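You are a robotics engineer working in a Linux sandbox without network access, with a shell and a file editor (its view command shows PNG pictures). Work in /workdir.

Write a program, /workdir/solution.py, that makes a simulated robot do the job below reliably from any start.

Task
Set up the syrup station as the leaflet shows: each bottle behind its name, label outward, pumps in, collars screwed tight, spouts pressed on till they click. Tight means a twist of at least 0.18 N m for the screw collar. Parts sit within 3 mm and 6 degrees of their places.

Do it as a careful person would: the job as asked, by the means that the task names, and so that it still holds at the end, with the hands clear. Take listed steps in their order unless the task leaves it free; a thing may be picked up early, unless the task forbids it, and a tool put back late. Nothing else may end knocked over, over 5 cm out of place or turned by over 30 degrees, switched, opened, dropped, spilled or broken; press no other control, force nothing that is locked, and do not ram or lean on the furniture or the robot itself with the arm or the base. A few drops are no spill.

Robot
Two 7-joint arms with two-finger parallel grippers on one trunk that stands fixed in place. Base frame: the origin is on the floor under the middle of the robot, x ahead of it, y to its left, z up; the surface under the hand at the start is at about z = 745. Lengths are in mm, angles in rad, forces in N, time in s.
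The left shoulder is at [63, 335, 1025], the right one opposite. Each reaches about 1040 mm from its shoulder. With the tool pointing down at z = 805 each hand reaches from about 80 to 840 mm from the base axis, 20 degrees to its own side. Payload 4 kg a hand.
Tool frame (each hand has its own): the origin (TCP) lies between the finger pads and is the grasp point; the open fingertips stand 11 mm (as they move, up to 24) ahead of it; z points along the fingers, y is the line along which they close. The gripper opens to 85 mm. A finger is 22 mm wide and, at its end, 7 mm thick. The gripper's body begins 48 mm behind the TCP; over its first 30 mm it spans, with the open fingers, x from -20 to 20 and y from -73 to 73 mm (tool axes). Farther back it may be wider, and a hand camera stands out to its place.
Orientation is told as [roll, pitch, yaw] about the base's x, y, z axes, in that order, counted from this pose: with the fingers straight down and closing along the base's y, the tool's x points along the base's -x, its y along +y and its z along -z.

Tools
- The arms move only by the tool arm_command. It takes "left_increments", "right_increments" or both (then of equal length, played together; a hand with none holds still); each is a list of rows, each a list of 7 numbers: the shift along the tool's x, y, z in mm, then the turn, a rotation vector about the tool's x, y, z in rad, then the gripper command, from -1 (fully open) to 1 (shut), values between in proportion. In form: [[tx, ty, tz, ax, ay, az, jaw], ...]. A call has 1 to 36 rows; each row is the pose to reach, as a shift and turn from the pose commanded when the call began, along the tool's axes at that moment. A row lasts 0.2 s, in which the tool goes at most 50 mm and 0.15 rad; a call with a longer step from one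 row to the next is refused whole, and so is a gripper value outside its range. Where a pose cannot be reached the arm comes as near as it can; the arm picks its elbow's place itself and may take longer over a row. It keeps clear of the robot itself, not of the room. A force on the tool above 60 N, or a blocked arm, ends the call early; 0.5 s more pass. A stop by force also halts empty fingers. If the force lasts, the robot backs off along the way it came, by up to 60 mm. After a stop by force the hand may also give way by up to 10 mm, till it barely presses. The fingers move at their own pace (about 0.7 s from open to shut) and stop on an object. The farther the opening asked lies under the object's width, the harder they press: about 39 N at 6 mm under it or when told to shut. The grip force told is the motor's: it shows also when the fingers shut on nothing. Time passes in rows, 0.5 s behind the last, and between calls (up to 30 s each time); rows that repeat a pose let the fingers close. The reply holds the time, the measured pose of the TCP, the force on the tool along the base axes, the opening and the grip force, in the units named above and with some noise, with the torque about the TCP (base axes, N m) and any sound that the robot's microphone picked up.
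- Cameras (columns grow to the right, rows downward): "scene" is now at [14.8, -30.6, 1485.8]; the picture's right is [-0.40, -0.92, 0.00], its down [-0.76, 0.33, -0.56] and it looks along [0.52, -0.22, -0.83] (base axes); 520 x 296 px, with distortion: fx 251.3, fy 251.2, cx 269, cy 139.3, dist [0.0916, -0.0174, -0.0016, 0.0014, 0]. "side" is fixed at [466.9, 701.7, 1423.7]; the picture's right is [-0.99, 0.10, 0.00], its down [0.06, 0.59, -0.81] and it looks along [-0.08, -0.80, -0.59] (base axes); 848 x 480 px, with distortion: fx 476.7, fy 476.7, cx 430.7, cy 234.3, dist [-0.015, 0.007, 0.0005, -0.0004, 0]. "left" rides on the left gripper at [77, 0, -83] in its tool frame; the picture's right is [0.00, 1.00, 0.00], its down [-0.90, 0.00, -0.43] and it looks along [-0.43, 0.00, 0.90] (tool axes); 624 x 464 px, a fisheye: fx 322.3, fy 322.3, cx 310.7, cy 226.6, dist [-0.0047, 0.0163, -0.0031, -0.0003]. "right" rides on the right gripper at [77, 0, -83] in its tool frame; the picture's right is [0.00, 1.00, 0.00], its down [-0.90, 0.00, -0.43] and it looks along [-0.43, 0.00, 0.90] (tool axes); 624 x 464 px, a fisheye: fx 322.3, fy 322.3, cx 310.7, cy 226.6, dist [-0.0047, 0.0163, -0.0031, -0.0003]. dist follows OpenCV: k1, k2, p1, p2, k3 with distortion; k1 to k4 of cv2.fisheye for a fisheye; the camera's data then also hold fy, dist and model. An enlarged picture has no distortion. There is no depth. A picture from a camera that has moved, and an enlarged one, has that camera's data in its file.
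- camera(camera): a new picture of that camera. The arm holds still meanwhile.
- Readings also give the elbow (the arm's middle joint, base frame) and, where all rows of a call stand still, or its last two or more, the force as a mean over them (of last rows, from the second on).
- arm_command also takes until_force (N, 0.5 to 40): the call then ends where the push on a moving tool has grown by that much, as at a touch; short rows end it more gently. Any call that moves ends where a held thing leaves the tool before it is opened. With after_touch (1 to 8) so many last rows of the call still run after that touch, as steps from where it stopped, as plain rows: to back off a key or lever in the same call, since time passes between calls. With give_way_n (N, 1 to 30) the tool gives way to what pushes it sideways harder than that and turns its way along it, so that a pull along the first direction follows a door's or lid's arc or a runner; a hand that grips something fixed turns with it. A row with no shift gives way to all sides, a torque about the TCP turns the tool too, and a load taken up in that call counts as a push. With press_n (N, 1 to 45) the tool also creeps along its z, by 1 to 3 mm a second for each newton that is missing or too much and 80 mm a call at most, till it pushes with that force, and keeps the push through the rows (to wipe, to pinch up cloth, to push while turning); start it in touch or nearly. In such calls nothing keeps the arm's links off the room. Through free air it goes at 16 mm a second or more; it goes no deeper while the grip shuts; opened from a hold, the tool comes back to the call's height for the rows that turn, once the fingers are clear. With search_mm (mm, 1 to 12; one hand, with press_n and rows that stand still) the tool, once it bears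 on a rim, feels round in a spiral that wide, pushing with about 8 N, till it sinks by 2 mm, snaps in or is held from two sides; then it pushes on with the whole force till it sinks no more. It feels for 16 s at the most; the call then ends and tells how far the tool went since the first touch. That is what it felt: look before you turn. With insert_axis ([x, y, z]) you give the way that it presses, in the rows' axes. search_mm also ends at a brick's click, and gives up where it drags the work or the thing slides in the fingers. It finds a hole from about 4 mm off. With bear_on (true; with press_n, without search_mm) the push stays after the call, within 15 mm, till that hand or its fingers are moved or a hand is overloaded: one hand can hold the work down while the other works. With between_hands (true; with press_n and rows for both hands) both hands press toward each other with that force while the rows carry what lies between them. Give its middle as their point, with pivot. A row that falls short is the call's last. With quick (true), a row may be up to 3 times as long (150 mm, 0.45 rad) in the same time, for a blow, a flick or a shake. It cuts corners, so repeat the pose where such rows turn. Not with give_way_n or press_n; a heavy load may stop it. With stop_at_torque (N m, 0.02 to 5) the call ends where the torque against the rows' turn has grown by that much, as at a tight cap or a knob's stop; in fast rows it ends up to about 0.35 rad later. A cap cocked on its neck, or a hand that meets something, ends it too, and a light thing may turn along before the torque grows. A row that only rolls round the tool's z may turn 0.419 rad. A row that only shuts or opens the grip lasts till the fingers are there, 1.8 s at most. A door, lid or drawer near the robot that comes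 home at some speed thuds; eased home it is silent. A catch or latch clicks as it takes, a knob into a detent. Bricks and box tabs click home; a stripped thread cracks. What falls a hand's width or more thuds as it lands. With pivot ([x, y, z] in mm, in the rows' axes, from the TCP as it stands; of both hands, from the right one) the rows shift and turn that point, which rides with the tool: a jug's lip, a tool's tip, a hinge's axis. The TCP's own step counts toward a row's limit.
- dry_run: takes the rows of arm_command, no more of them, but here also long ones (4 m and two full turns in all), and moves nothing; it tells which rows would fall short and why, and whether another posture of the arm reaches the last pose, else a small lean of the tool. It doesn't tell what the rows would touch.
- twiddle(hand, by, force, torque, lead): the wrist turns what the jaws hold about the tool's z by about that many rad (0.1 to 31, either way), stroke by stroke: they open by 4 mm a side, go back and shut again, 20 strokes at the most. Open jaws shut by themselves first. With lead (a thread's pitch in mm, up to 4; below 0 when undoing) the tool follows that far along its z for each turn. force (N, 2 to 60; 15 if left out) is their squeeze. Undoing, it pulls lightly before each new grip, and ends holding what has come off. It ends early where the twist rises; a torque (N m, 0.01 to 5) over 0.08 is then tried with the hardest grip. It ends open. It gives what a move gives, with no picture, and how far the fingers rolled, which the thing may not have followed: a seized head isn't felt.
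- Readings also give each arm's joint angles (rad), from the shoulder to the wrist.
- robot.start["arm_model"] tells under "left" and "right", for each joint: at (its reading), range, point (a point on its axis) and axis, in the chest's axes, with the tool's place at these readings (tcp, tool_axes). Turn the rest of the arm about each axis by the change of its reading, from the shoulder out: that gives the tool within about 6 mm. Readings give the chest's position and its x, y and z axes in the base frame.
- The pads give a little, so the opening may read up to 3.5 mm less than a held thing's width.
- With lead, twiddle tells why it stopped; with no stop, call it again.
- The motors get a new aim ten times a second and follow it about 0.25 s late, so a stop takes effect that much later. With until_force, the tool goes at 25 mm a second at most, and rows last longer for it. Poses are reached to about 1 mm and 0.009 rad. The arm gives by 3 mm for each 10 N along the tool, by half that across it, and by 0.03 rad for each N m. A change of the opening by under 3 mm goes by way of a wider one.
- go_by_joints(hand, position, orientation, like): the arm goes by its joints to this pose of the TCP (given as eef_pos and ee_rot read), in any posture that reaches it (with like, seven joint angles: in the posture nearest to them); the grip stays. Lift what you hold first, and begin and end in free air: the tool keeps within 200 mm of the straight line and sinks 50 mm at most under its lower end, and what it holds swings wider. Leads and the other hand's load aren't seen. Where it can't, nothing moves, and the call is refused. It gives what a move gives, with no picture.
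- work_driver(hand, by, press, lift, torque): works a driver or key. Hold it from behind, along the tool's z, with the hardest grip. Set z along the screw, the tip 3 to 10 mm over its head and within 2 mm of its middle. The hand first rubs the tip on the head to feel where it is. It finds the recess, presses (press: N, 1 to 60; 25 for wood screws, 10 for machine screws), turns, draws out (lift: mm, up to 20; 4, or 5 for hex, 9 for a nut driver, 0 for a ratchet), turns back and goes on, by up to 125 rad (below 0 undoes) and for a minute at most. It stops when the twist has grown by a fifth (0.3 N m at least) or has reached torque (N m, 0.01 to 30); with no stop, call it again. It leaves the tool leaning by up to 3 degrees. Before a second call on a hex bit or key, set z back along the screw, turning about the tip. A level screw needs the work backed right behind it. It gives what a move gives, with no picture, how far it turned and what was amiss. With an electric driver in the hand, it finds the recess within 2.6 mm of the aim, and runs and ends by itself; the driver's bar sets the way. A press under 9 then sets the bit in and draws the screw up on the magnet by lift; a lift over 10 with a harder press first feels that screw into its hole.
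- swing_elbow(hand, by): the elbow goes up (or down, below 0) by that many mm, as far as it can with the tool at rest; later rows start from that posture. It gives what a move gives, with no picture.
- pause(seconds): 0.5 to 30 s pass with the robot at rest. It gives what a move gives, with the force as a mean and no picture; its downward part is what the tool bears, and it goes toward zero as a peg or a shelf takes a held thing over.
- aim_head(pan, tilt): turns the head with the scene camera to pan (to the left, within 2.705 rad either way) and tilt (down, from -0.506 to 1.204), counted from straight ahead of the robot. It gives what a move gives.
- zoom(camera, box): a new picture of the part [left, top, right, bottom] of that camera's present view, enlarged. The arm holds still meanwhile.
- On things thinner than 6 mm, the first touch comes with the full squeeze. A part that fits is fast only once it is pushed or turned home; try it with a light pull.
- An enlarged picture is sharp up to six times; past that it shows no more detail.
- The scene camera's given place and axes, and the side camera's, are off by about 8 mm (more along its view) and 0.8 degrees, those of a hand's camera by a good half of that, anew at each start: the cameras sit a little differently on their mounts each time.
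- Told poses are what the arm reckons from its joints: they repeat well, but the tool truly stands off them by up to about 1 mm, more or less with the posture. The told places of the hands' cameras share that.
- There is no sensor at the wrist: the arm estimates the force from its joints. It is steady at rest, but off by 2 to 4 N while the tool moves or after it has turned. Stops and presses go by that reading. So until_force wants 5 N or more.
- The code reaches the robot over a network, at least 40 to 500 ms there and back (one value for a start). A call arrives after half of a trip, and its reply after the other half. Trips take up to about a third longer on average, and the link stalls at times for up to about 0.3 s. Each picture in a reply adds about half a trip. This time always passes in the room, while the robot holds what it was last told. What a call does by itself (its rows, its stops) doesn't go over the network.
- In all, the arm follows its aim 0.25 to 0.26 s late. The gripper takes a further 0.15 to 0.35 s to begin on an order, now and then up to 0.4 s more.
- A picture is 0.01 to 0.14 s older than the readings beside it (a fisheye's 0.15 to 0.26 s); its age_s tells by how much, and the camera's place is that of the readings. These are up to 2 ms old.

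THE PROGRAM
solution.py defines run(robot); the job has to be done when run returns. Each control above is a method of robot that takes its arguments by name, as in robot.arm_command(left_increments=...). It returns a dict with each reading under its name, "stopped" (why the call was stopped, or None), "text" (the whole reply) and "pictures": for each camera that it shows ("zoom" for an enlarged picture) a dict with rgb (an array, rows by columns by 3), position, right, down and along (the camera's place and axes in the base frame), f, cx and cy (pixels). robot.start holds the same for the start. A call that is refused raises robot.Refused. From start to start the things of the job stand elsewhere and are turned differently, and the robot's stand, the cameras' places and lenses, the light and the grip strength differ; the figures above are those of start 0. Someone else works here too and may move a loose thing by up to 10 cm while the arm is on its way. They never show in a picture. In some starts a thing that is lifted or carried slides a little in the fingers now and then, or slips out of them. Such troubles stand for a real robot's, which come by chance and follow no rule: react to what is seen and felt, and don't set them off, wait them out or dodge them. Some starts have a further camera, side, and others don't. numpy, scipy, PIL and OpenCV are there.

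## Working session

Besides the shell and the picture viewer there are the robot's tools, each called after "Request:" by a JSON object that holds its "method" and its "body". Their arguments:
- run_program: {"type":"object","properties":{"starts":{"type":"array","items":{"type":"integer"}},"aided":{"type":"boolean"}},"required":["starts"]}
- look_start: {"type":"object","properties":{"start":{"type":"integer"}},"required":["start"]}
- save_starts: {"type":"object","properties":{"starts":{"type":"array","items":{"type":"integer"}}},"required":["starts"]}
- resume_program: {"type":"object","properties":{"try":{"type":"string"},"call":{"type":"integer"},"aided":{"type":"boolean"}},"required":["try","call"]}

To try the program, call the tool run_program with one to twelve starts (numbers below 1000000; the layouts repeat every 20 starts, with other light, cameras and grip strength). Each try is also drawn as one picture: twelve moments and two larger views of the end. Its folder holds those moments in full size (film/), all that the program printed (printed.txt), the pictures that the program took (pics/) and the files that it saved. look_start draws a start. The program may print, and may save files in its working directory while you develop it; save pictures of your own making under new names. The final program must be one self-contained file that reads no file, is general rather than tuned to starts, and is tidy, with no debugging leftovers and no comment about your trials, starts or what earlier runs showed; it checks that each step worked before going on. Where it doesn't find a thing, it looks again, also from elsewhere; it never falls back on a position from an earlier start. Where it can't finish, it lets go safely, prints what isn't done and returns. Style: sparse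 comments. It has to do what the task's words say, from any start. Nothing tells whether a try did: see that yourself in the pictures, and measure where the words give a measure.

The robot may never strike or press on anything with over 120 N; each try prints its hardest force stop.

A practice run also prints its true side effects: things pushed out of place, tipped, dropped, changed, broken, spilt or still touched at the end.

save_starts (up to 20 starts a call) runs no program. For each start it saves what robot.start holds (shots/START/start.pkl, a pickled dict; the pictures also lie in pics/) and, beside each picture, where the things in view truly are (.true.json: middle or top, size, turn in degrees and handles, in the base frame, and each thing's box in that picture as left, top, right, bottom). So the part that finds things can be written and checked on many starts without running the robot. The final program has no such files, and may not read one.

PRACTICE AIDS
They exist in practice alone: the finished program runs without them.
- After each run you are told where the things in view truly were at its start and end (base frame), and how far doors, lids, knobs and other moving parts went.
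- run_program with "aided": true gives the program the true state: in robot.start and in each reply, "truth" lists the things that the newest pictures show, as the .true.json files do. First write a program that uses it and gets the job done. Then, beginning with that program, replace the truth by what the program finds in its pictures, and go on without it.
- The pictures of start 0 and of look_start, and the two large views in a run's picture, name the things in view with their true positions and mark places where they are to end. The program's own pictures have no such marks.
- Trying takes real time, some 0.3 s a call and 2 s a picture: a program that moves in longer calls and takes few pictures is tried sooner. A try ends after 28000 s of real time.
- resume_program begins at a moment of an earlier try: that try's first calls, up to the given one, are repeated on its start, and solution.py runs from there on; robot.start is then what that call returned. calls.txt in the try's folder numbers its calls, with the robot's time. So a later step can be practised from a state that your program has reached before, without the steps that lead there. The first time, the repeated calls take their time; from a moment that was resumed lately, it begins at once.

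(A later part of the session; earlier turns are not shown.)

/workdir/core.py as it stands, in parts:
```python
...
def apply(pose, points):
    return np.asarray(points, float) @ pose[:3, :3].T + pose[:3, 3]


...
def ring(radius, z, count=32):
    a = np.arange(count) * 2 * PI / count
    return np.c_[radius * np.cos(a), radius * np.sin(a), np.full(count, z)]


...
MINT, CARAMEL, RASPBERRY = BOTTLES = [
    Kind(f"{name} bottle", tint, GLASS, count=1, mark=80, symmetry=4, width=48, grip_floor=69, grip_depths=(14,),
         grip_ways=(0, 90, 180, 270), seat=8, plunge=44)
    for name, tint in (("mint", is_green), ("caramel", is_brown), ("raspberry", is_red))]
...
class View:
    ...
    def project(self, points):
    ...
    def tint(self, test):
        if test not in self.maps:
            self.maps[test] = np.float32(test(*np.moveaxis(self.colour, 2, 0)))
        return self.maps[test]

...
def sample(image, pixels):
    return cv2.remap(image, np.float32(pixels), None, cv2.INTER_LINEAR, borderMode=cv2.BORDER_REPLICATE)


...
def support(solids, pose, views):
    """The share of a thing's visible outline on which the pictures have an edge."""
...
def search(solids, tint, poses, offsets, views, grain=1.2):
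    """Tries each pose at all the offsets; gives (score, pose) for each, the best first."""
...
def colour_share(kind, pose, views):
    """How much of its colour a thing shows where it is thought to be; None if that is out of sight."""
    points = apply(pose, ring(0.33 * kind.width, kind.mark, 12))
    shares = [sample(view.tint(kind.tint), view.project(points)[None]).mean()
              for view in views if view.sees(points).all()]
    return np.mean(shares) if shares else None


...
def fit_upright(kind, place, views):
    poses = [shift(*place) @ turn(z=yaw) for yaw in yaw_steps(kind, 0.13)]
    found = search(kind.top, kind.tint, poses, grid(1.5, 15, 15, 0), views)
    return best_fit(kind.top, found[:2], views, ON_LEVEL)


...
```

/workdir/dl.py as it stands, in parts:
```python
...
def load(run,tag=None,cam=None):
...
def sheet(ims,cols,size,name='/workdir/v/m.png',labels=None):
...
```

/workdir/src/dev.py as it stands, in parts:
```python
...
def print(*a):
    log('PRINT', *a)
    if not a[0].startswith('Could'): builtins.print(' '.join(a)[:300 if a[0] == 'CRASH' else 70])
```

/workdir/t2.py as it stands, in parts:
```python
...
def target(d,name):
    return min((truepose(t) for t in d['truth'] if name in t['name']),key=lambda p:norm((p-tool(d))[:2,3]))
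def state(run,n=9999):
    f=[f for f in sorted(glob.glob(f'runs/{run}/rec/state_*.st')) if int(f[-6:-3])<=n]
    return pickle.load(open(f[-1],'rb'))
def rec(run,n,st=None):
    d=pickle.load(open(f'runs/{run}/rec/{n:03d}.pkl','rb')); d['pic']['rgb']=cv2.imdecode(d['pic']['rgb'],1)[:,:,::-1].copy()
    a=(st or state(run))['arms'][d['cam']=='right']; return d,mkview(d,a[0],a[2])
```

```bash
cd /workdir; grep -v "^     " runs/017_start42/log.txt | head -40 | cut -c1-260; sed -n 50,66p runs/017_start42/calls.log | cut -c1-420
```

```text
/workdir/runs/017_start42
#2-7 t14 find_station ()  cpu 1.7
#17-21 t45 touch_caddy () -> -0.79 cpu 0.2
#21-24 t52 hunt ((pump))  cpu 2.2
#7-24 t52 calibrate (r)  cpu 6.3
#34-38 t82 touch_caddy () -> -1.14 cpu 0.1
#38-38 t82 hunt ((pump))  cpu 0.0
#24-38 t82 calibrate (l)  cpu 2.1
#38-57 t140 hunt ((rasp mint cara))  cpu 18.7
#57-58 t145 read_label (rasp[358. 285. 757.]) SETBACK the right arm was stopped: stopped in row 13 (right hand): the arm was blocked (upper arm on something outside); the commanded pose is now the measured one
#38-58 t145 install (((rasp 2) (mint 1) (cara 0))) SETBACK the right arm was stopped: stopped in row 13 (right hand): the arm was blocked (upper arm on something outside); the commanded pose is now the measured one
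PRINT Could not fit the raspberry bottle: the right arm was stopped: stopped in row 13 (right hand): the arm was blocked (upper arm on something outside); the commanded pose is now the measured one.
#58-58 t145 hunt ((rasp mint cara))  cpu 0.0
#58-59 t147 read_label (rasp[358. 285. 757.]) SETBACK the right arm was stopped: stopped in row 3 (right hand): the arm was blocked (upper arm on something outside); the commanded pose is now the measured one
#58-59 t147 install (((rasp 2) (mint 1) (cara 0))) SETBACK the right arm was stopped: stopped in row 3 (right hand): the arm was blocked (upper arm on something outside); the commanded pose is now the measured one
PRINT Could not fit the raspberry bottle: the right arm was stopped: stopped in row 3 (right hand): the arm was blocked (upper arm on something outside); the commanded pose is now the measured one.
#59-59 t147 hunt ((rasp mint cara))  cpu 0.0
#59-60 t149 read_label (rasp[358. 285. 757.]) SETBACK the right arm was stopped: stopped in row 3 (right hand): the arm was blocked (upper arm on something outside); the commanded pose is now the measured one
#59-60 t149 install (((rasp 2) (mint 1) (cara 0))) SETBACK the right arm was stopped: stopped in row 3 (right hand): the arm was blocked (upper arm on something outside); the commanded pose is now the measured one
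PRINT Could not fit the raspberry bottle: the right arm was stopped: stopped in row 3 (right hand): the arm was blocked (upper arm on something outside); the commanded pose is now the measured one.
#60-60 t149 hunt ((rasp mint cara))  cpu 0.0
#60-61 t150 read_label (rasp[358. 285. 757.]) SETBACK the right arm was stopped: stopped in row 2 (right hand): the arm was blocked (upper arm on something outside); the commanded pose is now the measured one
#60-61 t150 install (((rasp 2) (mint 1) (cara 0))) SETBACK the right arm was stopped: stopped in row 2 (right hand): the arm was blocked (upper arm on something outside); the commanded pose is now the measured one
PRINT Could not fit the raspberry bottle: the right arm was stopped: stopped in row 2 (right hand): the arm was blocked (upper arm on something outside); the commanded pose is now the measured one.
#61-61 t150 hunt ((rasp mint cara))  cpu 0.0
#61-62 t152 read_label (rasp[358. 285. 757.]) SETBACK the right arm was stopped: stopped in row 2 (right hand): the arm was blocked (upper arm on something outside); the commanded pose is now the measured one
#61-62 t152 install (((rasp 2) (mint 1) (cara 0))) SETBACK the right arm was stopped: stopped in row 2 (right hand): the arm was blocked (upper arm on something outside); the commanded pose is now the measured one
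PRINT Could not fit the raspberry bottle: the right arm was stopped: stopped in row 2 (right hand): the arm was blocked (upper arm on something outside); the commanded pose is now the measured one.
#62-62 t152 hunt ((rasp mint cara))  cpu 0.0
#62-70 t167 read_label (rasp[358. 285. 757.])  cpu 0.8
#70-70 t167 plan (rasp[358. 285. 757.] ((0 [475.   -4.5 765.1]/0))) -> (l [ 0.   0.  90.1]/180 48 [-0. 80.  8.]/0) cpu 0.2
#70-76 t180 take (rasp[357. 285. 757.] l [ 0.   0.  90.1]/180 48)  cpu 0.3
#76-84 t190 carry ([475.   -4.5 809.1]/0)  cpu 1.5
#84-88 t198 insert ([475.   -4.5 765.1]/0 2)  cpu 0.0
#62-89 t198 install (((rasp 2) (mint 1) (cara 0)))  cpu 3.0
#89-89 t198 hunt ((mint cara))  cpu 0.0
#89-98 t214 read_label (mint[495. 294. 757.])  cpu 0.9
#98-98 t214 plan (mint[495. 294. 757.] ((0 [475.1  75.5 765.1]/0))) -> (l [ 0.   0.  90.1]/180 48 [0. 0. 8.]/0) cpu 0.1
#98-104 t227 take (mint[496. 295. 757.] l [ 0.   0.  90.1]/180 48)  cpu 0.3
#104-112 t238 carry ([475.1  75.5 809.1]/0)  cpu 1.8
50 swing_elbow r t 123.8 {'hand': 'right', 'by': 150} p [434.9, -132.1, 1006.6] r [0.0, 0.006, 1.372] F [1.0, 1.4, -0.9] Tz -0.07 gap 85.0 0.0 el [145.0, -199.2, 1416.1] q7 -1.983 ['right hand out of reach, approached as far as the arm can: row 1']
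51 zoom r t 123.8 {'camera': 'right', 'box': [102, 0, 531, 356]} 
52 arm_command r t 129.8  p [428.5, -157.8, 1008.4] r [-0.002, 0.002, -1.917] F [1.3, 0.8, 0.5] Tz -0.04 gap 85.0 0.0 el [140.1, -223.1, 1424.0] q7 1.026 
53 zoom r t 129.8 {'camera': 'right', 'box': [116, 0, 528, 352]} 
54 arm_command r t 136.1  p [421.9, 70.4, 1009.2] r [-0.005, 0.0, -3.063] F [1.5, 1.3, 1.1] Tz 0.01 gap 85.0 0.1 el [152.0, -88.1, 1357.1] q7 -0.426 
55 zoom r t 136.1 {'camera': 'right', 'box': [91, 0, 524, 351]} 
56 arm_command r t 140.1  p [432.7, 84.9, 1009.0] r [-0.003, -0.002, 1.719] F [0.9, 1.2, 0.1] Tz -0.03 gap 85.0 0.2 el [144.1, -43.1, 1320.9] q7 -1.822 
57 zoom r t 140.1 {'camera': 'right', 'box': [89, 0, 520, 351]} 
58 arm_command r t 144.9  p [265.3, -329.9, 1057.0] r [-0.003, -0.002, 1.62] F [2.1, 0.1, 1.0] Tz 0.01 gap 85.0 0.0 el [26.1, -535.1, 1390.9] q7 -2.213 ['the right upper arm leant on something, up to 29 N', 'stops so far: 1', 'stopped in row 13 (right hand): the arm was blocked (upper arm on something outside); the commanded pose is now the measured one']
59 arm_command r t 146.9  p [259.1, -341.0, 1059.4] r [0.0, 0.031, 1.629] F [1.8, 1.4, 0.6] Tz -0.02 gap 85.0 0.1 el [11.0, -524.0, 1395.9] q7 -2.155 ['the right upper arm leant on something, up to 78 N', 'hardest press of base, trunk or arm so far: 74 N', 'stops so far: 2', 'stopped in row 3 (right hand): the arm was blocked (upper arm on something outside); the commanded pose is now the measured one']
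60 arm_command r t 149.0  p [249.5, -363.9, 1063.6] r [0.009, 0.051, 1.621] F [1.0, 1.0, -0.8] Tz -0.1 gap 85.0 0.2 el [-10.9, -520.1, 1393.9] q7 -2.084 ['the right upper arm leant on something, up to 72 N', 'hardest press of base, trunk or arm so far: 74 N', 'stops so far: 3', 'stopped in row 3 (right hand): the arm was blocked (upper arm on something outside); the commanded pose is now the measured one']
61 arm_command r t 150.1  p [245.1, -378.8, 1064.7] r [0.003, 0.04, 1.614] F [1.4, 0.5, 0.7] Tz 0.0 gap 85.0 0.0 el [-19.9, -534.0, 1383.9] q7 -2.07 ['the right upper arm leant on something, up to 26 N', 'hardest press of base, trunk or arm so far: 74 N', 'stops so far: 4', 'stopped in row 2 (right hand): the arm was blocked (upper arm on something outside); the commanded pose is now the measured one']
62 arm_command r t 152.1  p [241.7, -384.6, 1065.3] r [0.016, 0.04, 1.609] F [1.2, 0.8, 1.6] Tz -0.07 gap 85.0 0.0 el [-31.0, -519.9, 1389.9] q7 -2.004 ['the right upper arm leant on something, up to 72 N', 'hardest press of base, trunk or arm so far: 74 N', 'stops so far: 5', 'stopped in row 2 (right hand): the arm was blocked (upper arm on something outside); the commanded pose is now the measured one']
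63 arm_command l t 155.1  p [338.0, 258.9, 969.5] r [0.002, 0.007, 0.546] F [-2.0, 0.1, 3.7] Tz 0.41 gap 84.7 0.1 el [80.9, 325.0, 1444.8] q7 2.374 ['hardest press of base, trunk or arm so far: 74 N', 'stops so far: 5']
64 zoom l t 155.1 {'camera': 'left', 'box': [263, 140, 399, 300]} 
65 arm_command l t 159.8  p [383.1, 264.0, 969.0] r [0.004, -0.004, 2.225] F [-1.4, -0.9, 1.0] Tz -0.01 gap 84.7 0.1 el [118.2, 305.0, 1441.0] q7 0.789 ['hardest press of base, trunk or arm so far: 74 N', 'stops so far: 5']
66 zoom l t 159.8 {'camera': 'left', 'box': [257, 140, 390, 298]} 
```

View /workdir/runs/017_start42/film.png

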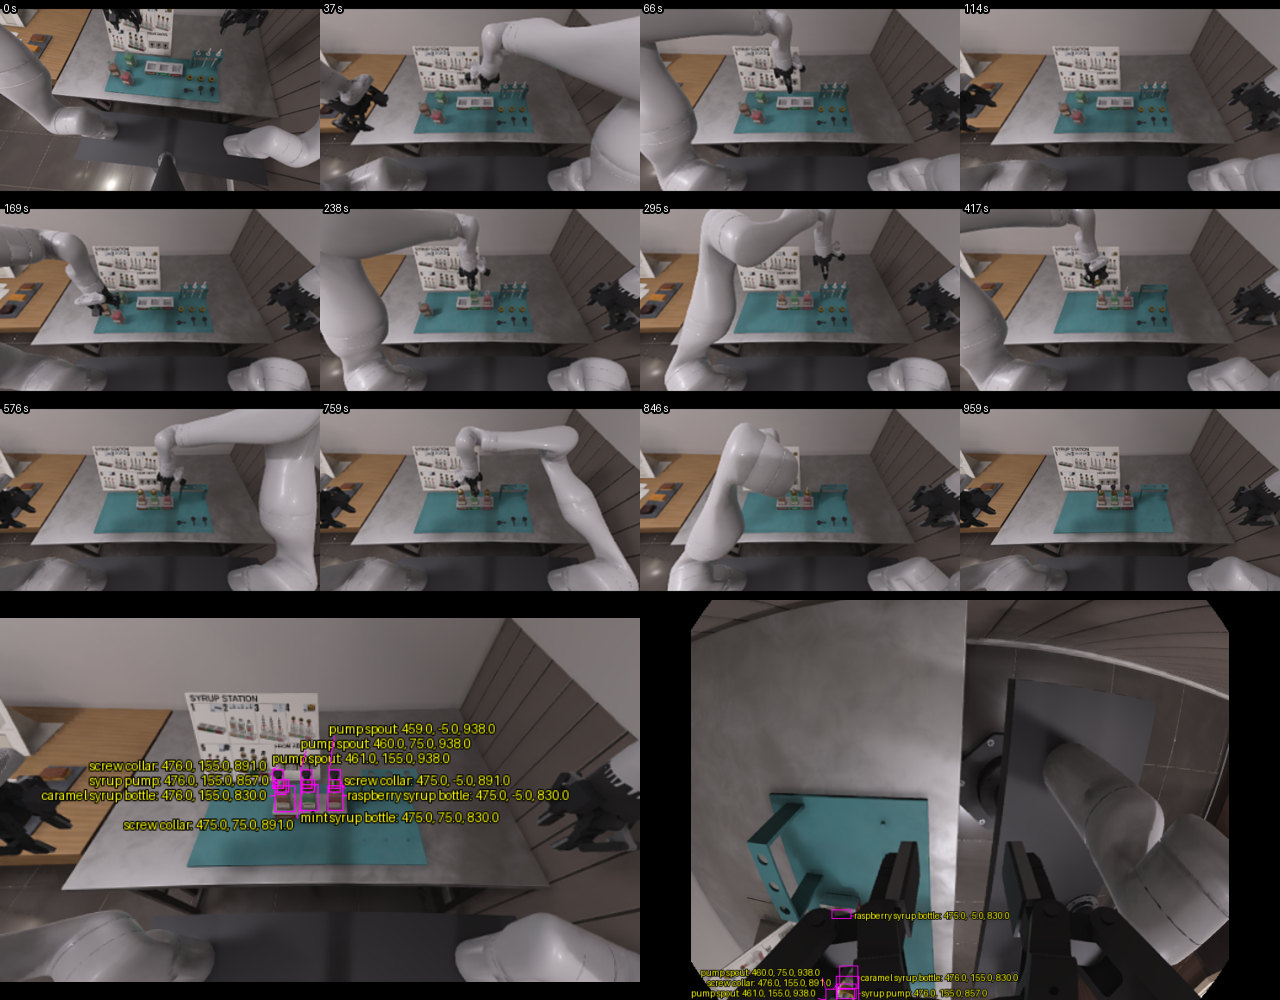

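```bash
cd /workdir; cat > t18.py <<'E'
import glob,pickle,re,sys,numpy as np,json
np.set_printoptions(suppress=True,precision=2,linewidth=200)
def caddy(s):
    for f in glob.glob(f'shots/{s%20}/pics/*.true.json'):
        for t in json.load(open(f))['things']:
            if 'caddy' in t['name']: return t['centre']
if __name__=='__main__':
  print({s:caddy(s)[:2] for s in range(20)})
  for r in sorted(sum((glob.glob(f'runs/{b}*') for b in sys.argv[1:]),[])):
    s=int(r.split('start')[1]); c=caddy(s)
    el={'l':[],'r':[]}
    for l in open(r+'/calls.log'):
        m=re.search(r'^\d+ \w+ (\w) .* el (\[.*?\])',l)
        if m: el[m.group(1)].append(eval(m.group(2)))
    Q={k:np.array([pickle.load(open(f,'rb'))['state'][k+'_joint angles'] for f in sorted(glob.glob(r+'/rec/*.pkl'))]) for k in('left','right')}
    e=np.array(el['r'])
    print(r[5:],c[:2],'wall gap %.0f'%(e[:,1].min()-(c[1]-675)),'q3 r',Q['right'][0,2],Q['right'][:,2].min(),Q['right'][:,2].max(),'l',Q['left'][0,2],Q['left'][:,2].min(),Q['left'][:,2].max(),'swings',open(r+'/calls.log').read().count('swing'))
E
python t18.py 016 017; grep -l leant runs/*/calls.log; python - <<'E'
import pickle,numpy as np
d=pickle.load(open('/workdir/shots/0/start.pkl','rb'))['arm_model']
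for k,v in d.items():
    print(k)
    if isinstance(v,dict):
        for a,b in v.items(): print('  ',a,np.round(b,2).tolist())
    else: print(v)
E
```

```text
{0: [475.0, -125.0], 1: [575.0, -125.0], 2: [475.0, 75.0], 3: [525.0, -75.0], 4: [575.0, -125.0], 5: [525.0, 75.0], 6: [525.0, -75.0], 7: [525.0, -125.0], 8: [575.0, 75.0], 9: [475.0, -75.0], 10: [525.0, 75.0], 11: [575.0, -125.0], 12: [525.0, 25.0], 13: [475.0, -75.0], 14: [525.0, -75.0], 15: [425.0, 75.0], 16: [625.0, 75.0], 17: [525.0, 25.0], 18: [575.0, 25.0], 19: [575.0, -125.0]}
016_start13 [475.0, -75.0] wall gap 368 q3 r 1.395 -0.333 1.395 l -0.368 -0.379 0.684 swings 0
016_start18 [575.0, 25.0] wall gap 232 q3 r -0.878 -0.932 0.37 l -0.527 -0.611 2.335 swings 2
016_start2 [475.0, 75.0] wall gap 204 q3 r -0.791 -1.164 0.361 l -0.48 -0.48 1.477 swings 3
016_start21 [575.0, -125.0] wall gap 272 q3 r 1.021 -1.292 1.021 l -0.274 -0.297 0.728 swings 2
016_start23 [525.0, -75.0] wall gap 257 q3 r 1.093 -1.197 1.093 l -0.017 -0.017 1.169 swings 2
016_start25 [525.0, 75.0] wall gap 224 q3 r -0.716 -0.824 0.503 l -0.654 -0.654 1.253 swings 4
016_start28 [575.0, 75.0] wall gap 145 q3 r -1.272 -2.608 0.333 l -0.702 -0.702 1.143 swings 3
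016_start4 [575.0, -125.0] wall gap 258 q3 r 1.382 -1.323 1.382 l -0.382 -0.382 1.114 swings 2
017_start40 [475.0, -125.0] wall gap 283 q3 r 0.735 -1.192 0.735 l -0.271 -0.291 0.592 swings 3
017_start41 [575.0, -125.0] wall gap 277 q3 r 0.641 -1.314 0.641 l -0.52 -0.586 0.819 swings 1
017_start42 [475.0, 75.0] wall gap 65 q3 r -1.054 -2.609 -0.12 l -0.435 -0.435 1.148 swings 4
017_start43 [525.0, -75.0] wall gap 364 q3 r -1.497 -2.798 -0.396 l -0.262 -0.262 1.232 swings 5
017_start44 [575.0, -125.0] wall gap 176 q3 r 1.068 -1.431 2.768 l -0.471 -2.313 1.19 swings 9
017_start45 [525.0, 75.0] wall gap 119 q3 r -0.853 -3.039 -0.44 l -1.494 -3.016 -1.494 swings 17
017_start46 [525.0, -75.0] wall gap 290 q3 r 1.038 -3.004 1.038 l -0.017 -0.546 1.218 swings 16
017_start47 [525.0, -125.0] wall gap 267 q3 r 1.204 -1.22 1.204 l -0.145 -0.169 0.707 swings 4
017_start48 [575.0, 75.0] wall gap 96 q3 r -0.649 -0.904 0.782 l -0.572 -1.951 1.112 swings 4
runs/017_start42/calls.log
left
   at [0.56, 0.39, -0.38, 1.38, 0.14, 1.4, 2.21]
   range [[-3.05, 3.05], [-2.2, 2.2], [-3.05, 3.05], [0.03, 2.53], [-3.05, 3.05], [-2.04, 2.04], [-3.05, 3.05]]
   point [[60.0, 330.0, -128.4], [62.8, 334.6, 0.0], [134.0, 297.7, 194.6], [196.9, 251.6, 390.1], [314.3, 82.9, 355.0], [376.4, -0.9, 336.7], [376.2, -1.0, 169.2]]
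   axis [[0.0, 0.0, -1.0], [0.53, 0.85, 0.0], [0.32, -0.2, 0.93], [0.78, 0.61, -0.14], [0.59, -0.79, -0.17], [0.8, 0.6, -0.0], [-0.0, 0.0, -1.0]]Traceback (most recent call last):
  File "<stdin>", line 6, in <module>
    return _wrapfunc(a, 'round', decimals=decimals, out=out)
    return _wrapit(obj, method, *args, **kwds)
    result = getattr(arr, method)(*args, **kwds)
numpy._core._exceptions._UFuncOutputCastingError: Cannot cast ufunc 'multiply' output from dtype('float64') to dtype('bool') with casting rule 'same_kind'
```

```bash
cd /workdir; python - <<'E'
import pickle,numpy as np
d=pickle.load(open('/workdir/shots/0/start.pkl','rb'))['arm_model']
for a,b in d['right'].items(): print('  ',a,np.round(np.array(b,float),2).tolist())
E
echo; sed -n '/^#24-38/,/^#38-57/p' runs/017_start42/log.txt | cut -c1-150; grep -n "found#" runs/017_start42/log.txt | head -12 | cut -c1-150; echo; grep -A28 "held#252" runs/017_start42/log.txt | cut -c1-190; ./cl 017_start42 244 262
```

```text
   at [0.11, 0.16, 0.67, 1.5, -0.1, 1.52, -2.58]
   range [[-3.05, 3.05], [-2.2, 2.2], [-3.05, 3.05], [0.03, 2.53], [-3.05, 3.05], [-2.04, 2.04], [-3.05, 3.05]]
   point [[60.0, -330.0, -128.4], [60.6, -335.3, 0.0], [93.6, -338.1, 207.9], [129.3, -329.1, 415.1], [309.1, -434.1, 403.6], [398.9, -490.0, 398.0], [399.2, -489.8, 230.6]]
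   axis [[0.0, 0.0, 1.0], [-0.11, 0.99, 0.0], [-0.15, -0.02, -0.99], [0.52, 0.85, -0.1], [-0.85, 0.53, 0.05], [0.53, 0.85, 0.0], [-0.0, 0.0, 1.0]]
   slides [0.0, 0.0, 0.0, 0.0, 0.0, 0.0, 0.0]
   tcp [399.3, -489.8, 88.5]
   tool_axes [[-1.0, 0.0, -0.0], [0.0, 1.0, 0.0], [0.0, 0.0, -1.0]]

#24-38 t82 calibrate (l)  cpu 2.1
     near#45 cara 0.16 moved [-0.4  3.8  0. ] err [  66.8 -209.7    8.1] yaw -17.2 tilt 0
     near#45 cara 0.37 moved [ 1.3 10.6  0. ] err [  68.4 -282.9    8.1] yaw -11.9 tilt 0
     near#45 cara 0.09 moved [-3. -3.  0.] err [  64.  -376.5    8.1] yaw -14.1 tilt 0
     fallen#45 cara 0.60 [615.9 314.3 795.3]/77 err [270.7 -61.8 -11.8] yaw -107.2 tilt 0
     near#53 cara 0.30 moved [-5.3 -5.3  0. ] err [  61.2 -219.4    8. ] yaw -20.0 tilt 0
     near#53 cara 0.29 moved [-3.3  3.6  0. ] err [  63.1 -290.5    8. ] yaw -6.7 tilt 0
     near#53 cara 0.19 moved [-3.6  3.5  0. ] err [  62.6 -370.6    8. ] yaw -20.0 tilt 0
     found#57 cara [407.3 369.9 757. ]/0 err [-0.7  0.9  0. ] yaw 174.5 tilt 0
#38-57 t140 hunt ((rasp mint cara))  cpu 18.7
3:     found#17 mint [496.2 295.3 757.8]/0 err [0.2 1.3 0.8] yaw -91.3 tilt 0
4:     found#17 rasp [357.4 285.2 757.8]/0 err [0.4 1.2 0.8] yaw -91.6 tilt 0
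5:     found#17 pump [ 524.3 -120.6  883.8]/0 err [-0.7 -0.6  0.8] yaw -0.0 tilt 0
7:     found#24 pump [ 524.9 -175.8  883. ]/0 err [-0.1 -0.8  0. ] yaw 0.0 tilt 0
8:     found#24 pump [ 524.7 -231.   883. ]/0 err [-0.3 -1.   0. ] yaw -0.0 tilt 0
9:     found#24 coll [ 429.6 -163.2  757. ]/0 err [-0.4 -0.2  0. ] yaw 0.0 tilt 0
10:     found#24 coll [429.8 -94.8 757. ]/0 err [-0.2  0.2  0. ] yaw -0.0 tilt 0
11:     found#24 coll [ 429.7 -231.5  757. ]/0 err [-0.3 -0.5  0. ] yaw -0.0 tilt 0
12:     found#24 spou [335.8 -74.9 757. ]/0 err [-0.5  0.5  0. ] yaw 0.9 tilt 0
13:     found#24 spou [ 359.8 -163.   757. ]/0 err [0.1 0.  0. ] yaw -0.3 tilt 0
14:     found#24 spou [ 359.8 -231.1  757. ]/0 err [0.1 0.1 0. ] yaw -0.9 tilt 0
27:     found#57 cara [407.3 369.9 757. ]/0 err [-0.7  0.9  0. ] yaw 174.5 tilt 0

     held#252 coll 0.41 [ 5.9 -1.2 52.5] d [ 6.1 -0.2 22.1] [ 1.9 18.3  0.3] err [2.4 3.2 9.8] yaw -0.0 tilt 0
#250-252 t482 carry ([475.   -4.5 970.6]/0) SETBACK the collar sits badly in the fingers
#245-252 t482 install (((coll 2))) SETBACK the collar sits badly in the fingers
PRINT Could not fit the collar of the raspberry bottle: the collar sits badly in the fingers.
#252-255 t487 put_down ()  cpu 0.0
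     found#259 coll [ 426.1 -236.5  757. ]/0 err [ 0.1 -0.5  0. ] yaw -0.0 tilt 0
#255-259 t498 hunt ((coll))  cpu 0.4
#259-259 t498 plan (coll[ 426. -236.  757.] ((0 [474.3  -5.1 888.5]/0))) -> (r [ 0.   0.  24.8]/180 36 [  0.   80.  131.5]/0) cpu 0.4
     near#264 coll 0.91 moved [ 0.1 -0.6  0. ] err [ 0.3 -1.1  0. ] yaw -0.0 tilt 0
#259-266 t513 take (coll[ 426. -237.  757.] r [ 0.   0.  24.8]/180 36)  cpu 0.3
     held#268 coll 0.92 [ 0.2  0.7 24.6] d [-0.1  0.6  0. ] [ 0.   0.1 -0. ] err [-0.6 -1.   0.3] yaw -0.0 tilt 0
     held#270 coll 0.91 [ 0.1  0.7 24.2] d [-0.1 -0.  -0.4] [0. 0. 0.] err [-0.4 -0.9 -0.4] yaw -0.0 tilt 0
#266-270 t519 carry ([474.3  -5.1 970.5]/0)  cpu 0.7
     near#271 pump 0.81 moved [ 0.2 -1.3  0. ] err [-0.5 -1.4  0. ] yaw -0.0 tilt 0
     held#275 coll 0.86 [-0.1  0.7 23.6] d [-0.2  0.  -0.6] [ 0.  -3.4  0. ] err [-0.7 -1.4  0.9] yaw -0.0 tilt 4
     held#279 coll 0.84 [-0.5  0.9 23.7] d [-0.4  0.2  0.1] [ 0.5 -1.7 -0. ] err [ 0.4 -1.   0.1] yaw -0.0 tilt 2
     held#283 coll 0.86 [-0.8  0.8 24. ] d [-0.3 -0.1  0.2] [0. 0. 0.] err [ 0.4 -1.6  0.2] yaw -0.0 tilt 1
     held#287 coll 0.84 [-0.7  0.9 23.7] d [ 0.1  0.2 -0.3] [ 0. -0.  0.] err [ 0.1 -1.9 -0.3] yaw -0.0 tilt 0
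#270-291 t547 insert ([474.3  -5.1 888.5]/0 2)  cpu 1.4
     near#292 coll 0.89 moved [-0.8 -0.5  0. ] err [-0.2 -1.   0.5] yaw -0.0 tilt 0
#255-292 t547 install (((coll 2)))  cpu 3.3
#293-294 t550 collar_depth (coll[475.  -6. 888.]) -> 0.30 cpu 0.3
#295-299 t564 stroke (3.75 1.79) -> -0.06 cpu 0.0
#300-304 t578 stroke (3.75 1.79) -> 0.02 cpu 0.0
#305-309 t591 stroke (3.75 1.79) -> 0.04 cpu 0.0
#310-314 t606 stroke (3.75 1.13) -> 0.09 cpu 0.0
#315-319 t618 stroke (2.04 0.00) -> 0.29 cpu 0.0
#320-324 t628 stroke (1.95 0.00) -> 0.05 cpu 0.0
#325-329 t638 stroke (1.86 0.00) -> 0.19 cpu 0.0
244 l t 468.4  p [475.7 76.3 987.8] y1.047 F [1.8 -0.8 -0.6] Tz 0.13 gap 48.6 0.0 q7 1.489 [hardest press of base trunk or arm so far: 74 N stops so far: 5]
246 l t 473.5  p [430.1 -230.8 861.9] y0.799 F [-1.2 -0.1 1.2] Tz 0.11 gap 48.6 0.1 q7 1.278 [hardest press of base trunk or arm so far: 74 N stops so far: 5]
249 l t 478.6 {U12} p [429.7 -229.8 781.6] y0.834 F [1.7 0.0 -1.2] Tz 0.07 gap 48.6 0.0 q7 1.248 [hardest press of base trunk or arm so far: 74 N stops so far: 5]
250 l t 480.6  p [429.6 -229.8 781.6] y0.834 F [0.8 -0.1 -0.6] Tz 0.0 gap 36.0 42.0 q7 1.248 [hardest press of base trunk or arm so far: 74 N stops so far: 5]
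251 l t 482.2  p [429.9 -230.0 819.8] y0.834 F [0.9 -0.9 -1.2] Tz -0.05 gap 15.7 1.8 q7 1.251 [hardest press of base trunk or arm so far: 74 N stops so far: 5]
253 l t 483.6 {U6} p [429.6 -229.9 819.1] y0.834 F [0.4 -0.6 -0.1] Tz 0.0 gap 0.0 33.7 q7 1.251 [hardest press of base trunk or arm so far: 74 N stops so far: 5 STOP1: the held thing left th
254 l t 485.1  p [429.7 -230.0 819.6] y0.834 F [0.3 0.1 -0.5] Tz 0.02 gap 48.3 0.1 q7 1.251 [hardest press of base trunk or arm so far: 74 N stops so far: 5]
255 l t 487.0  p [429.6 -230.3 899.7] y0.832 F [-0.6 0.3 -1.2] Tz 0.12 gap 48.3 0.2 q7 1.264 [hardest press of base trunk or arm so far: 74 N stops so far: 5]
256 l t 493.7  p [240.0 496.0 1064.8] y1.599 F [2.1 1.4 -1.4] Tz -0.06 gap 48.3 0.0 q7 1.97 [hardest press of base trunk or arm so far: 74 N stops so far: 5]
257 r t 496.4  p [417.7 -224.7 1007.0] y2.674 F [-0.2 0.5 1.1] Tz -0.04 gap 27.3 0.0 q7 -1.075 [hardest press of base trunk or arm so far: 74 N stops so far: 5]
258 r t 497.9  p [417.6 -224.9 1006.9] y2.674 F [-0.2 0.5 0.9] Tz -0.06 gap 85.0 0.1 q7 -1.075 [hardest press of base trunk or arm so far: 74 N stops so far: 5]
260 r t 500.5  p [417.6 -224.9 1006.9] y2.674 F [-0.2 0.8 0.8] Tz -0.05 gap 47.9 0.0 q7 -1.075 [hardest press of base trunk or arm so far: 74 N stops so far: 5]
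261 r t 504.2  p [425.2 -236.8 861.2] y-2.098 F [-0.5 -0.2 0.8] Tz 0.08 gap 47.9 0.0 q7 -0.044 [hardest press of base trunk or arm so far: 74 N stops so far: 5]
262 swing_elbow r t 506.4 {hand: right by: 150} p [425.1 -236.8 861.4] y-2.098 F [-0.9 -0.5 0.5] Tz 0.1 gap 47.9 0.0 q7 0.471 [right hand out of reach approached as far as the arm can: row 1
```

```bash
cd /workdir; ./cl 017_start44 334 346; ./cl 017_start44 398 406; cat t2.py dl.py | head -70
```

```text
334 r t 657.2  p [575.3 -45.1 996.5] y2.946 F [-1.0 0.0 -3.3] Tz -0.04 gap 27.3 30.7 q7 -1.012
337 r t 659.3  p [575.4 -45.8 997.1] y2.939 F [-0.5 -1.2 -4.0] Tz -0.08 gap 27.3 30.7 q7 -1.025
338 r t 661.2 {U12} p [575.5 -45.6 986.3] y2.939 F [0.2 0.6 -1.6] Tz 0.07 gap 27.3 31.2 q7 -1.028 ["STOP6: the force on the tool changed by as much as was asked; the commanded pose now lies 
339 r t 662.3  p [575.5 -45.7 992.0] y2.939 F [0.1 0.6 -5.1] Tz 0.02 gap 27.3 30.9 q7 -1.023
341 r t 664.0  p [577.2 -46.7 991.5] y2.939 F [2.9 0.7 -3.8] Tz 0.11 gap 27.3 30.4 q7 -1.019
342 r t 665.7 {U12} p [576.9 -46.2 986.3] y2.939 F [-3.4 0.3 -3.1] Tz -0.03 gap 27.3 30.4 q7 -1.021 ["STOP5: the force on the tool changed by as much as was asked; the commanded pose now lie
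343 r t 666.8  p [576.9 -45.1 991.7] y2.939 F [-1.1 -0.6 -4.0] Tz -0.04 gap 27.3 30.7 q7 -1.018
345 r t 668.5  p [576.3 -43.3 992.0] y2.939 F [-0.7 0.8 -4.6] Tz -0.03 gap 27.3 30.5 q7 -1.021
346 r t 670.1 {U12} p [576.7 -44.3 986.5] y2.941 F [-0.8 0.5 -3.0] Tz -0.02 gap 27.3 30.6 q7 -1.023 ["STOP5: the force on the tool changed by as much as was asked; the commanded pose now lie
398 r t 729.1 {U12} p [575.2 -46.6 985.9] y2.932 F [0.9 1.6 -1.3] Tz -0.05 gap 27.3 30.5 q7 -1.063 ["STOP5: the force on the tool changed by as much as was asked; the commanded pose now lies
399 r t 730.1  p [576.4 -47.9 991.3] y2.932 F [0.0 0.9 -3.4] Tz -0.04 gap 27.3 31.0 q7 -1.058
401 r t 735.7  p [471.2 141.6 990.9] y2.932 F [1.4 -1.4 -3.8] Tz 0.04 gap 27.3 30.7 q7 -1.368
403 r t 738.5  p [474.5 145.9 917.0] y2.203 F [0.6 0.0 3.5] Tz -0.09 gap 25.5 26.6 q7 -2.056 [heard: pop stops so far: 1 the hardest at 83 N STOP8: the force on the tool passed its limit at 
404 r t 739.7 {U6} p [474.3 145.6 916.9] y2.204 F [-2.2 -1.2 -0.7] Tz 0.05 gap 25.5 26.6 q7 -2.053 [stops so far: 1 the hardest at 83 N "STOP3: the force on the tool changed by as much as wa
405 r t 741.0  p [474.4 145.6 916.9] y2.204 F [-2.3 -0.9 -0.9] Tz 0.08 gap 39.2 0.0 q7 -2.053 [stops so far: 1 the hardest at 83 N]
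406 r t 742.9  p [464.8 153.8 994.9] y2.204 F [-1.0 2.0 0.0] Tz 0.07 gap 39.2 0.0 q7 -2.002 [stops so far: 1 the hardest at 83 N]
from t1 import *
FIX=pickle.load(open('fix.pkl','rb'))
FREE=np.diag([5,5,5,.05,.05,.2])
def old(n,cam): return View(pickle.load(open(f'runs/004_start1/{n}.pkl','rb')),FIX['009_start1',cam][0])
def P(x,y,z,yaw): return shift(x,y,z)@turn(z=np.radians(yaw-90))
if __name__=='__main__':
    ims=[]
    for n,p in (('spout',P(455,-382,757,83)@shift(-15.5)),('spout2',P(445,-295,757,-90)@shift(-15.5)),('spout3',P(445,-295,757,-90)@shift(-15.5))):
        v=old(n,'right'); q=refine(SPOUT,p,[v],FREE); print(step_of(inverse(p)@q)); ims.append(draw(v,[(SPOUT,q)],gain=2.5))
    v=old('collar','right'); p=P(530,-363,757,0); q=refine(COLLAR,p,[v],FREE); print(step_of(inverse(p)@q)); ims.append(draw(v,[(COLLAR,q)]))
    for n in ('bottle','bottle3'):
        v=old(n,'left'); p=P(465,65,757,-85); q=refine(BOTTLE,p,[v],FREE/3); print(step_of(inverse(p)@q)); ims.append(draw(v,[(BOTTLE,q),([LIQUID,Solid(square(22,88,5),UP)],q)]))
    sheet(ims,3,624)
def truepose(t):
    n=t['name']; c=t['centre']; p=P(c[0],c[1],c[2],t['yaw'])
    return p@(shift(-15.5,0,-11) if 'spout' in n else shift(z=-9) if 'collar' in n else shift(z=-65) if 'bottle' in n else shift(z=38))
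def view_of(d):
    f,w,c=FIX[d['run'],d['cam']]; return mkview(d,f,w)
def target(d,name):
    return min((truepose(t) for t in d['truth'] if name in t['name']),key=lambda p:norm((p-tool(d))[:2,3]))
def state(run,n=9999):
    f=[f for f in sorted(glob.glob(f'runs/{run}/rec/state_*.st')) if int(f[-6:-3])<=n]
    return pickle.load(open(f[-1],'rb'))
def rec(run,n,st=None):
    d=pickle.load(open(f'runs/{run}/rec/{n:03d}.pkl','rb')); d['pic']['rgb']=cv2.imdecode(d['pic']['rgb'],1)[:,:,::-1].copy()
    a=(st or state(run))['arms'][d['cam']=='right']; return d,mkview(d,a[0],a[2])
import pickle,glob,cv2,numpy as np
np.set_printoptions(suppress=True,precision=2,linewidth=200)
def load(run,tag=None,cam=None):
    out=[]
    for f in sorted(glob.glob(f'/workdir/runs/{run}/rec/*.pkl')):
        d=pickle.load(open(f,'rb'))
        if tag is not None and d['tag']!=tag: continue
        if cam and d['cam']!=cam: continue
        d['pic']['rgb']=cv2.imdecode(d['pic']['rgb'],1)[:,:,::-1].copy(); d['n']=int(f[-7:-4]); d['run']=run
        out.append(d)
    return out
def sheet(ims,cols,size,name='/workdir/v/m.png',labels=None):
    ims=[cv2.resize(np.ascontiguousarray(np.clip(i,0,255).astype(np.uint8)),(size,int(size*i.shape[0]/i.shape[1])),interpolation=cv2.INTER_AREA) for i in ims]
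    ims=[np.dstack([i]*3) if i.ndim==2 else i for i in ims]
    h=max(i.shape[0] for i in ims); W=np.zeros((h*((len(ims)+cols-1)//cols),size*cols,3),np.uint8)
    for k,i in enumerate(ims):
        if labels: cv2.putText(i,str(labels[k]),(2,12),0,.42,(255,255,0),1)
        W[k//cols*h:k//cols*h+i.shape[0],k%cols*size:k%cols*size+size]=i
    cv2.imwrite(name,W[:,:,::-1])
```

```bash
cd /workdir; cat t1.py | head -40; ls runs/017_start42/rec | head -40 | tr '\n' ' '; cat > t19.py <<'E'
from t2 import *
run='017_start42'; st=state(run,38); print([a[2] for a in st['arms']])
ims=[];V=[]
for n in (41,43,45,57):
    d,v=rec(run,n,st); V.append(v); ims+= [v.rgb*1.5, v.tint(is_brown)*255]
    p=target(d,'caramel'); pts=apply(p,ring(16,80,12)); print(n,sample(v.colour,v.project(pts)[None])[0].mean(0), colour_share(CARAMEL,p,[v]), support(CARAMEL.top,p,[v]), fit_upright(CARAMEL,p[:3,3],[v])[0])
sheet(ims,4,330)
E
python t19.py
```

```text
from dl import *
import time,sys
from core import *
def tool(d):
    s=d['state']; c=d['cam']
    return pose_of(s[c+'_eef_pos'],Rotation.from_euler('xyz',s[c+'_ee_rot']).as_matrix()@DOWNWARD)
def mkview(d,fix=np.eye(4),white=np.ones(3)):
    return View(d['pic'],fix,[(tool(d),hand_solids(d['state'][d['cam']+'_finger_gap']+4))] if d['cam'] in('left','right') else [],white)
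def draw(v,items,im=None,gain=1.5):
    im=np.clip(v.rgb*gain,0,255).astype(np.uint8).copy() if im is None else im
    for solids,pose in items:
        p,n=outline(solids,pose,v)
        for q in v.project(apply(pose,p)): cv2.circle(im,(int(q[0]*16),int(q[1]*16)),10,(255,0,255),-1,cv2.LINE_AA,4)
    return im
RUNS=['009_start%d'%s for s in (1,5,8,9,15,16,17,19)]
if __name__=='__main__':
    FIX={}
    for r in RUNS:
        for cam in ('left','right'):
            D=load(r,'cal',cam); V=[mkview(d) for d in D]
            c=[t for t in D[0]['truth'] if 'caddy' in t['name']][0]['centre']
            true=shift(c[0],c[1],757)@turn(z=PI); t=time.time()
            g=true@shift(9,-8,0)@turn(z=.02); S=[(matches(CADDY_TOP[:1],spot_caddy(v,g),v,1.0),v) for v in V]; cad,fix=calibrate(S,g,inverse(tool(D[0]))@V[0].told,.2)
            res=[np.std(misses(matches(CADDY_TOP[:1],cad,v,1),cad,v)) for v in V]
            pts=np.array([[x,y,36] for x in(-33,0,33) for y in(-113,-40,40,113)])
            w=np.array([np.median(sample(v.rgb,v.project(apply(cad,pts))[None])[0],0) for v in V]); w/=w.mean(1,keepdims=True)
            print(r,cam[0],step_of(inverse(true)@cad)[[0,1,2,5]]*[1,1,1,57],step_of(fix)*[1,1,1,57,57,57],np.array(res),np.array([support(CADDY_TOP[:1],cad,[v]) for v in V]),w.mean(0),round(time.time()-t,1))
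            FIX[r,cam]=(fix,w.mean(0),cad)
    pickle.dump(FIX,open('fix.pkl','wb'))
001.pkl 002.pkl 006.pkl 007.pkl 010.pkl 011.pkl 013.pkl 014.pkl 016.pkl 017.pkl 024.pkl 027.pkl 028.pkl 030.pkl 031.pkl 033.pkl 034.pkl 041.pkl 043.pkl 045.pkl 048.pkl 051.pkl 053.pkl 055.pkl 057.pkl 064.pkl 066.pkl 068.pkl 070.pkl 073.pkl 074.pkl 078.pkl 080.pkl 082.pkl 084.pkl 089.pkl 092.pkl 094.pkl 096.pkl 098.pkl [array([1.02, 0.99, 0.99], dtype=float32), array([1.02, 0.97, 1.01], dtype=float32)]
41 [ 1.49 -0.03 -0.  ] 0.0 0.6334925675927215 0.8232295002835369
43 [ 0.66  0.15 -0.09] 0.62626 0.6315733179513534 0.86087038360397
45 [ 0.64  0.25 -0.12] 0.8333721 0.6171076370057998 0.8265188744788082
57 [ 0.58  0.25 -0.14] 0.8400361 0.6996046538417813 0.742005306859448
```

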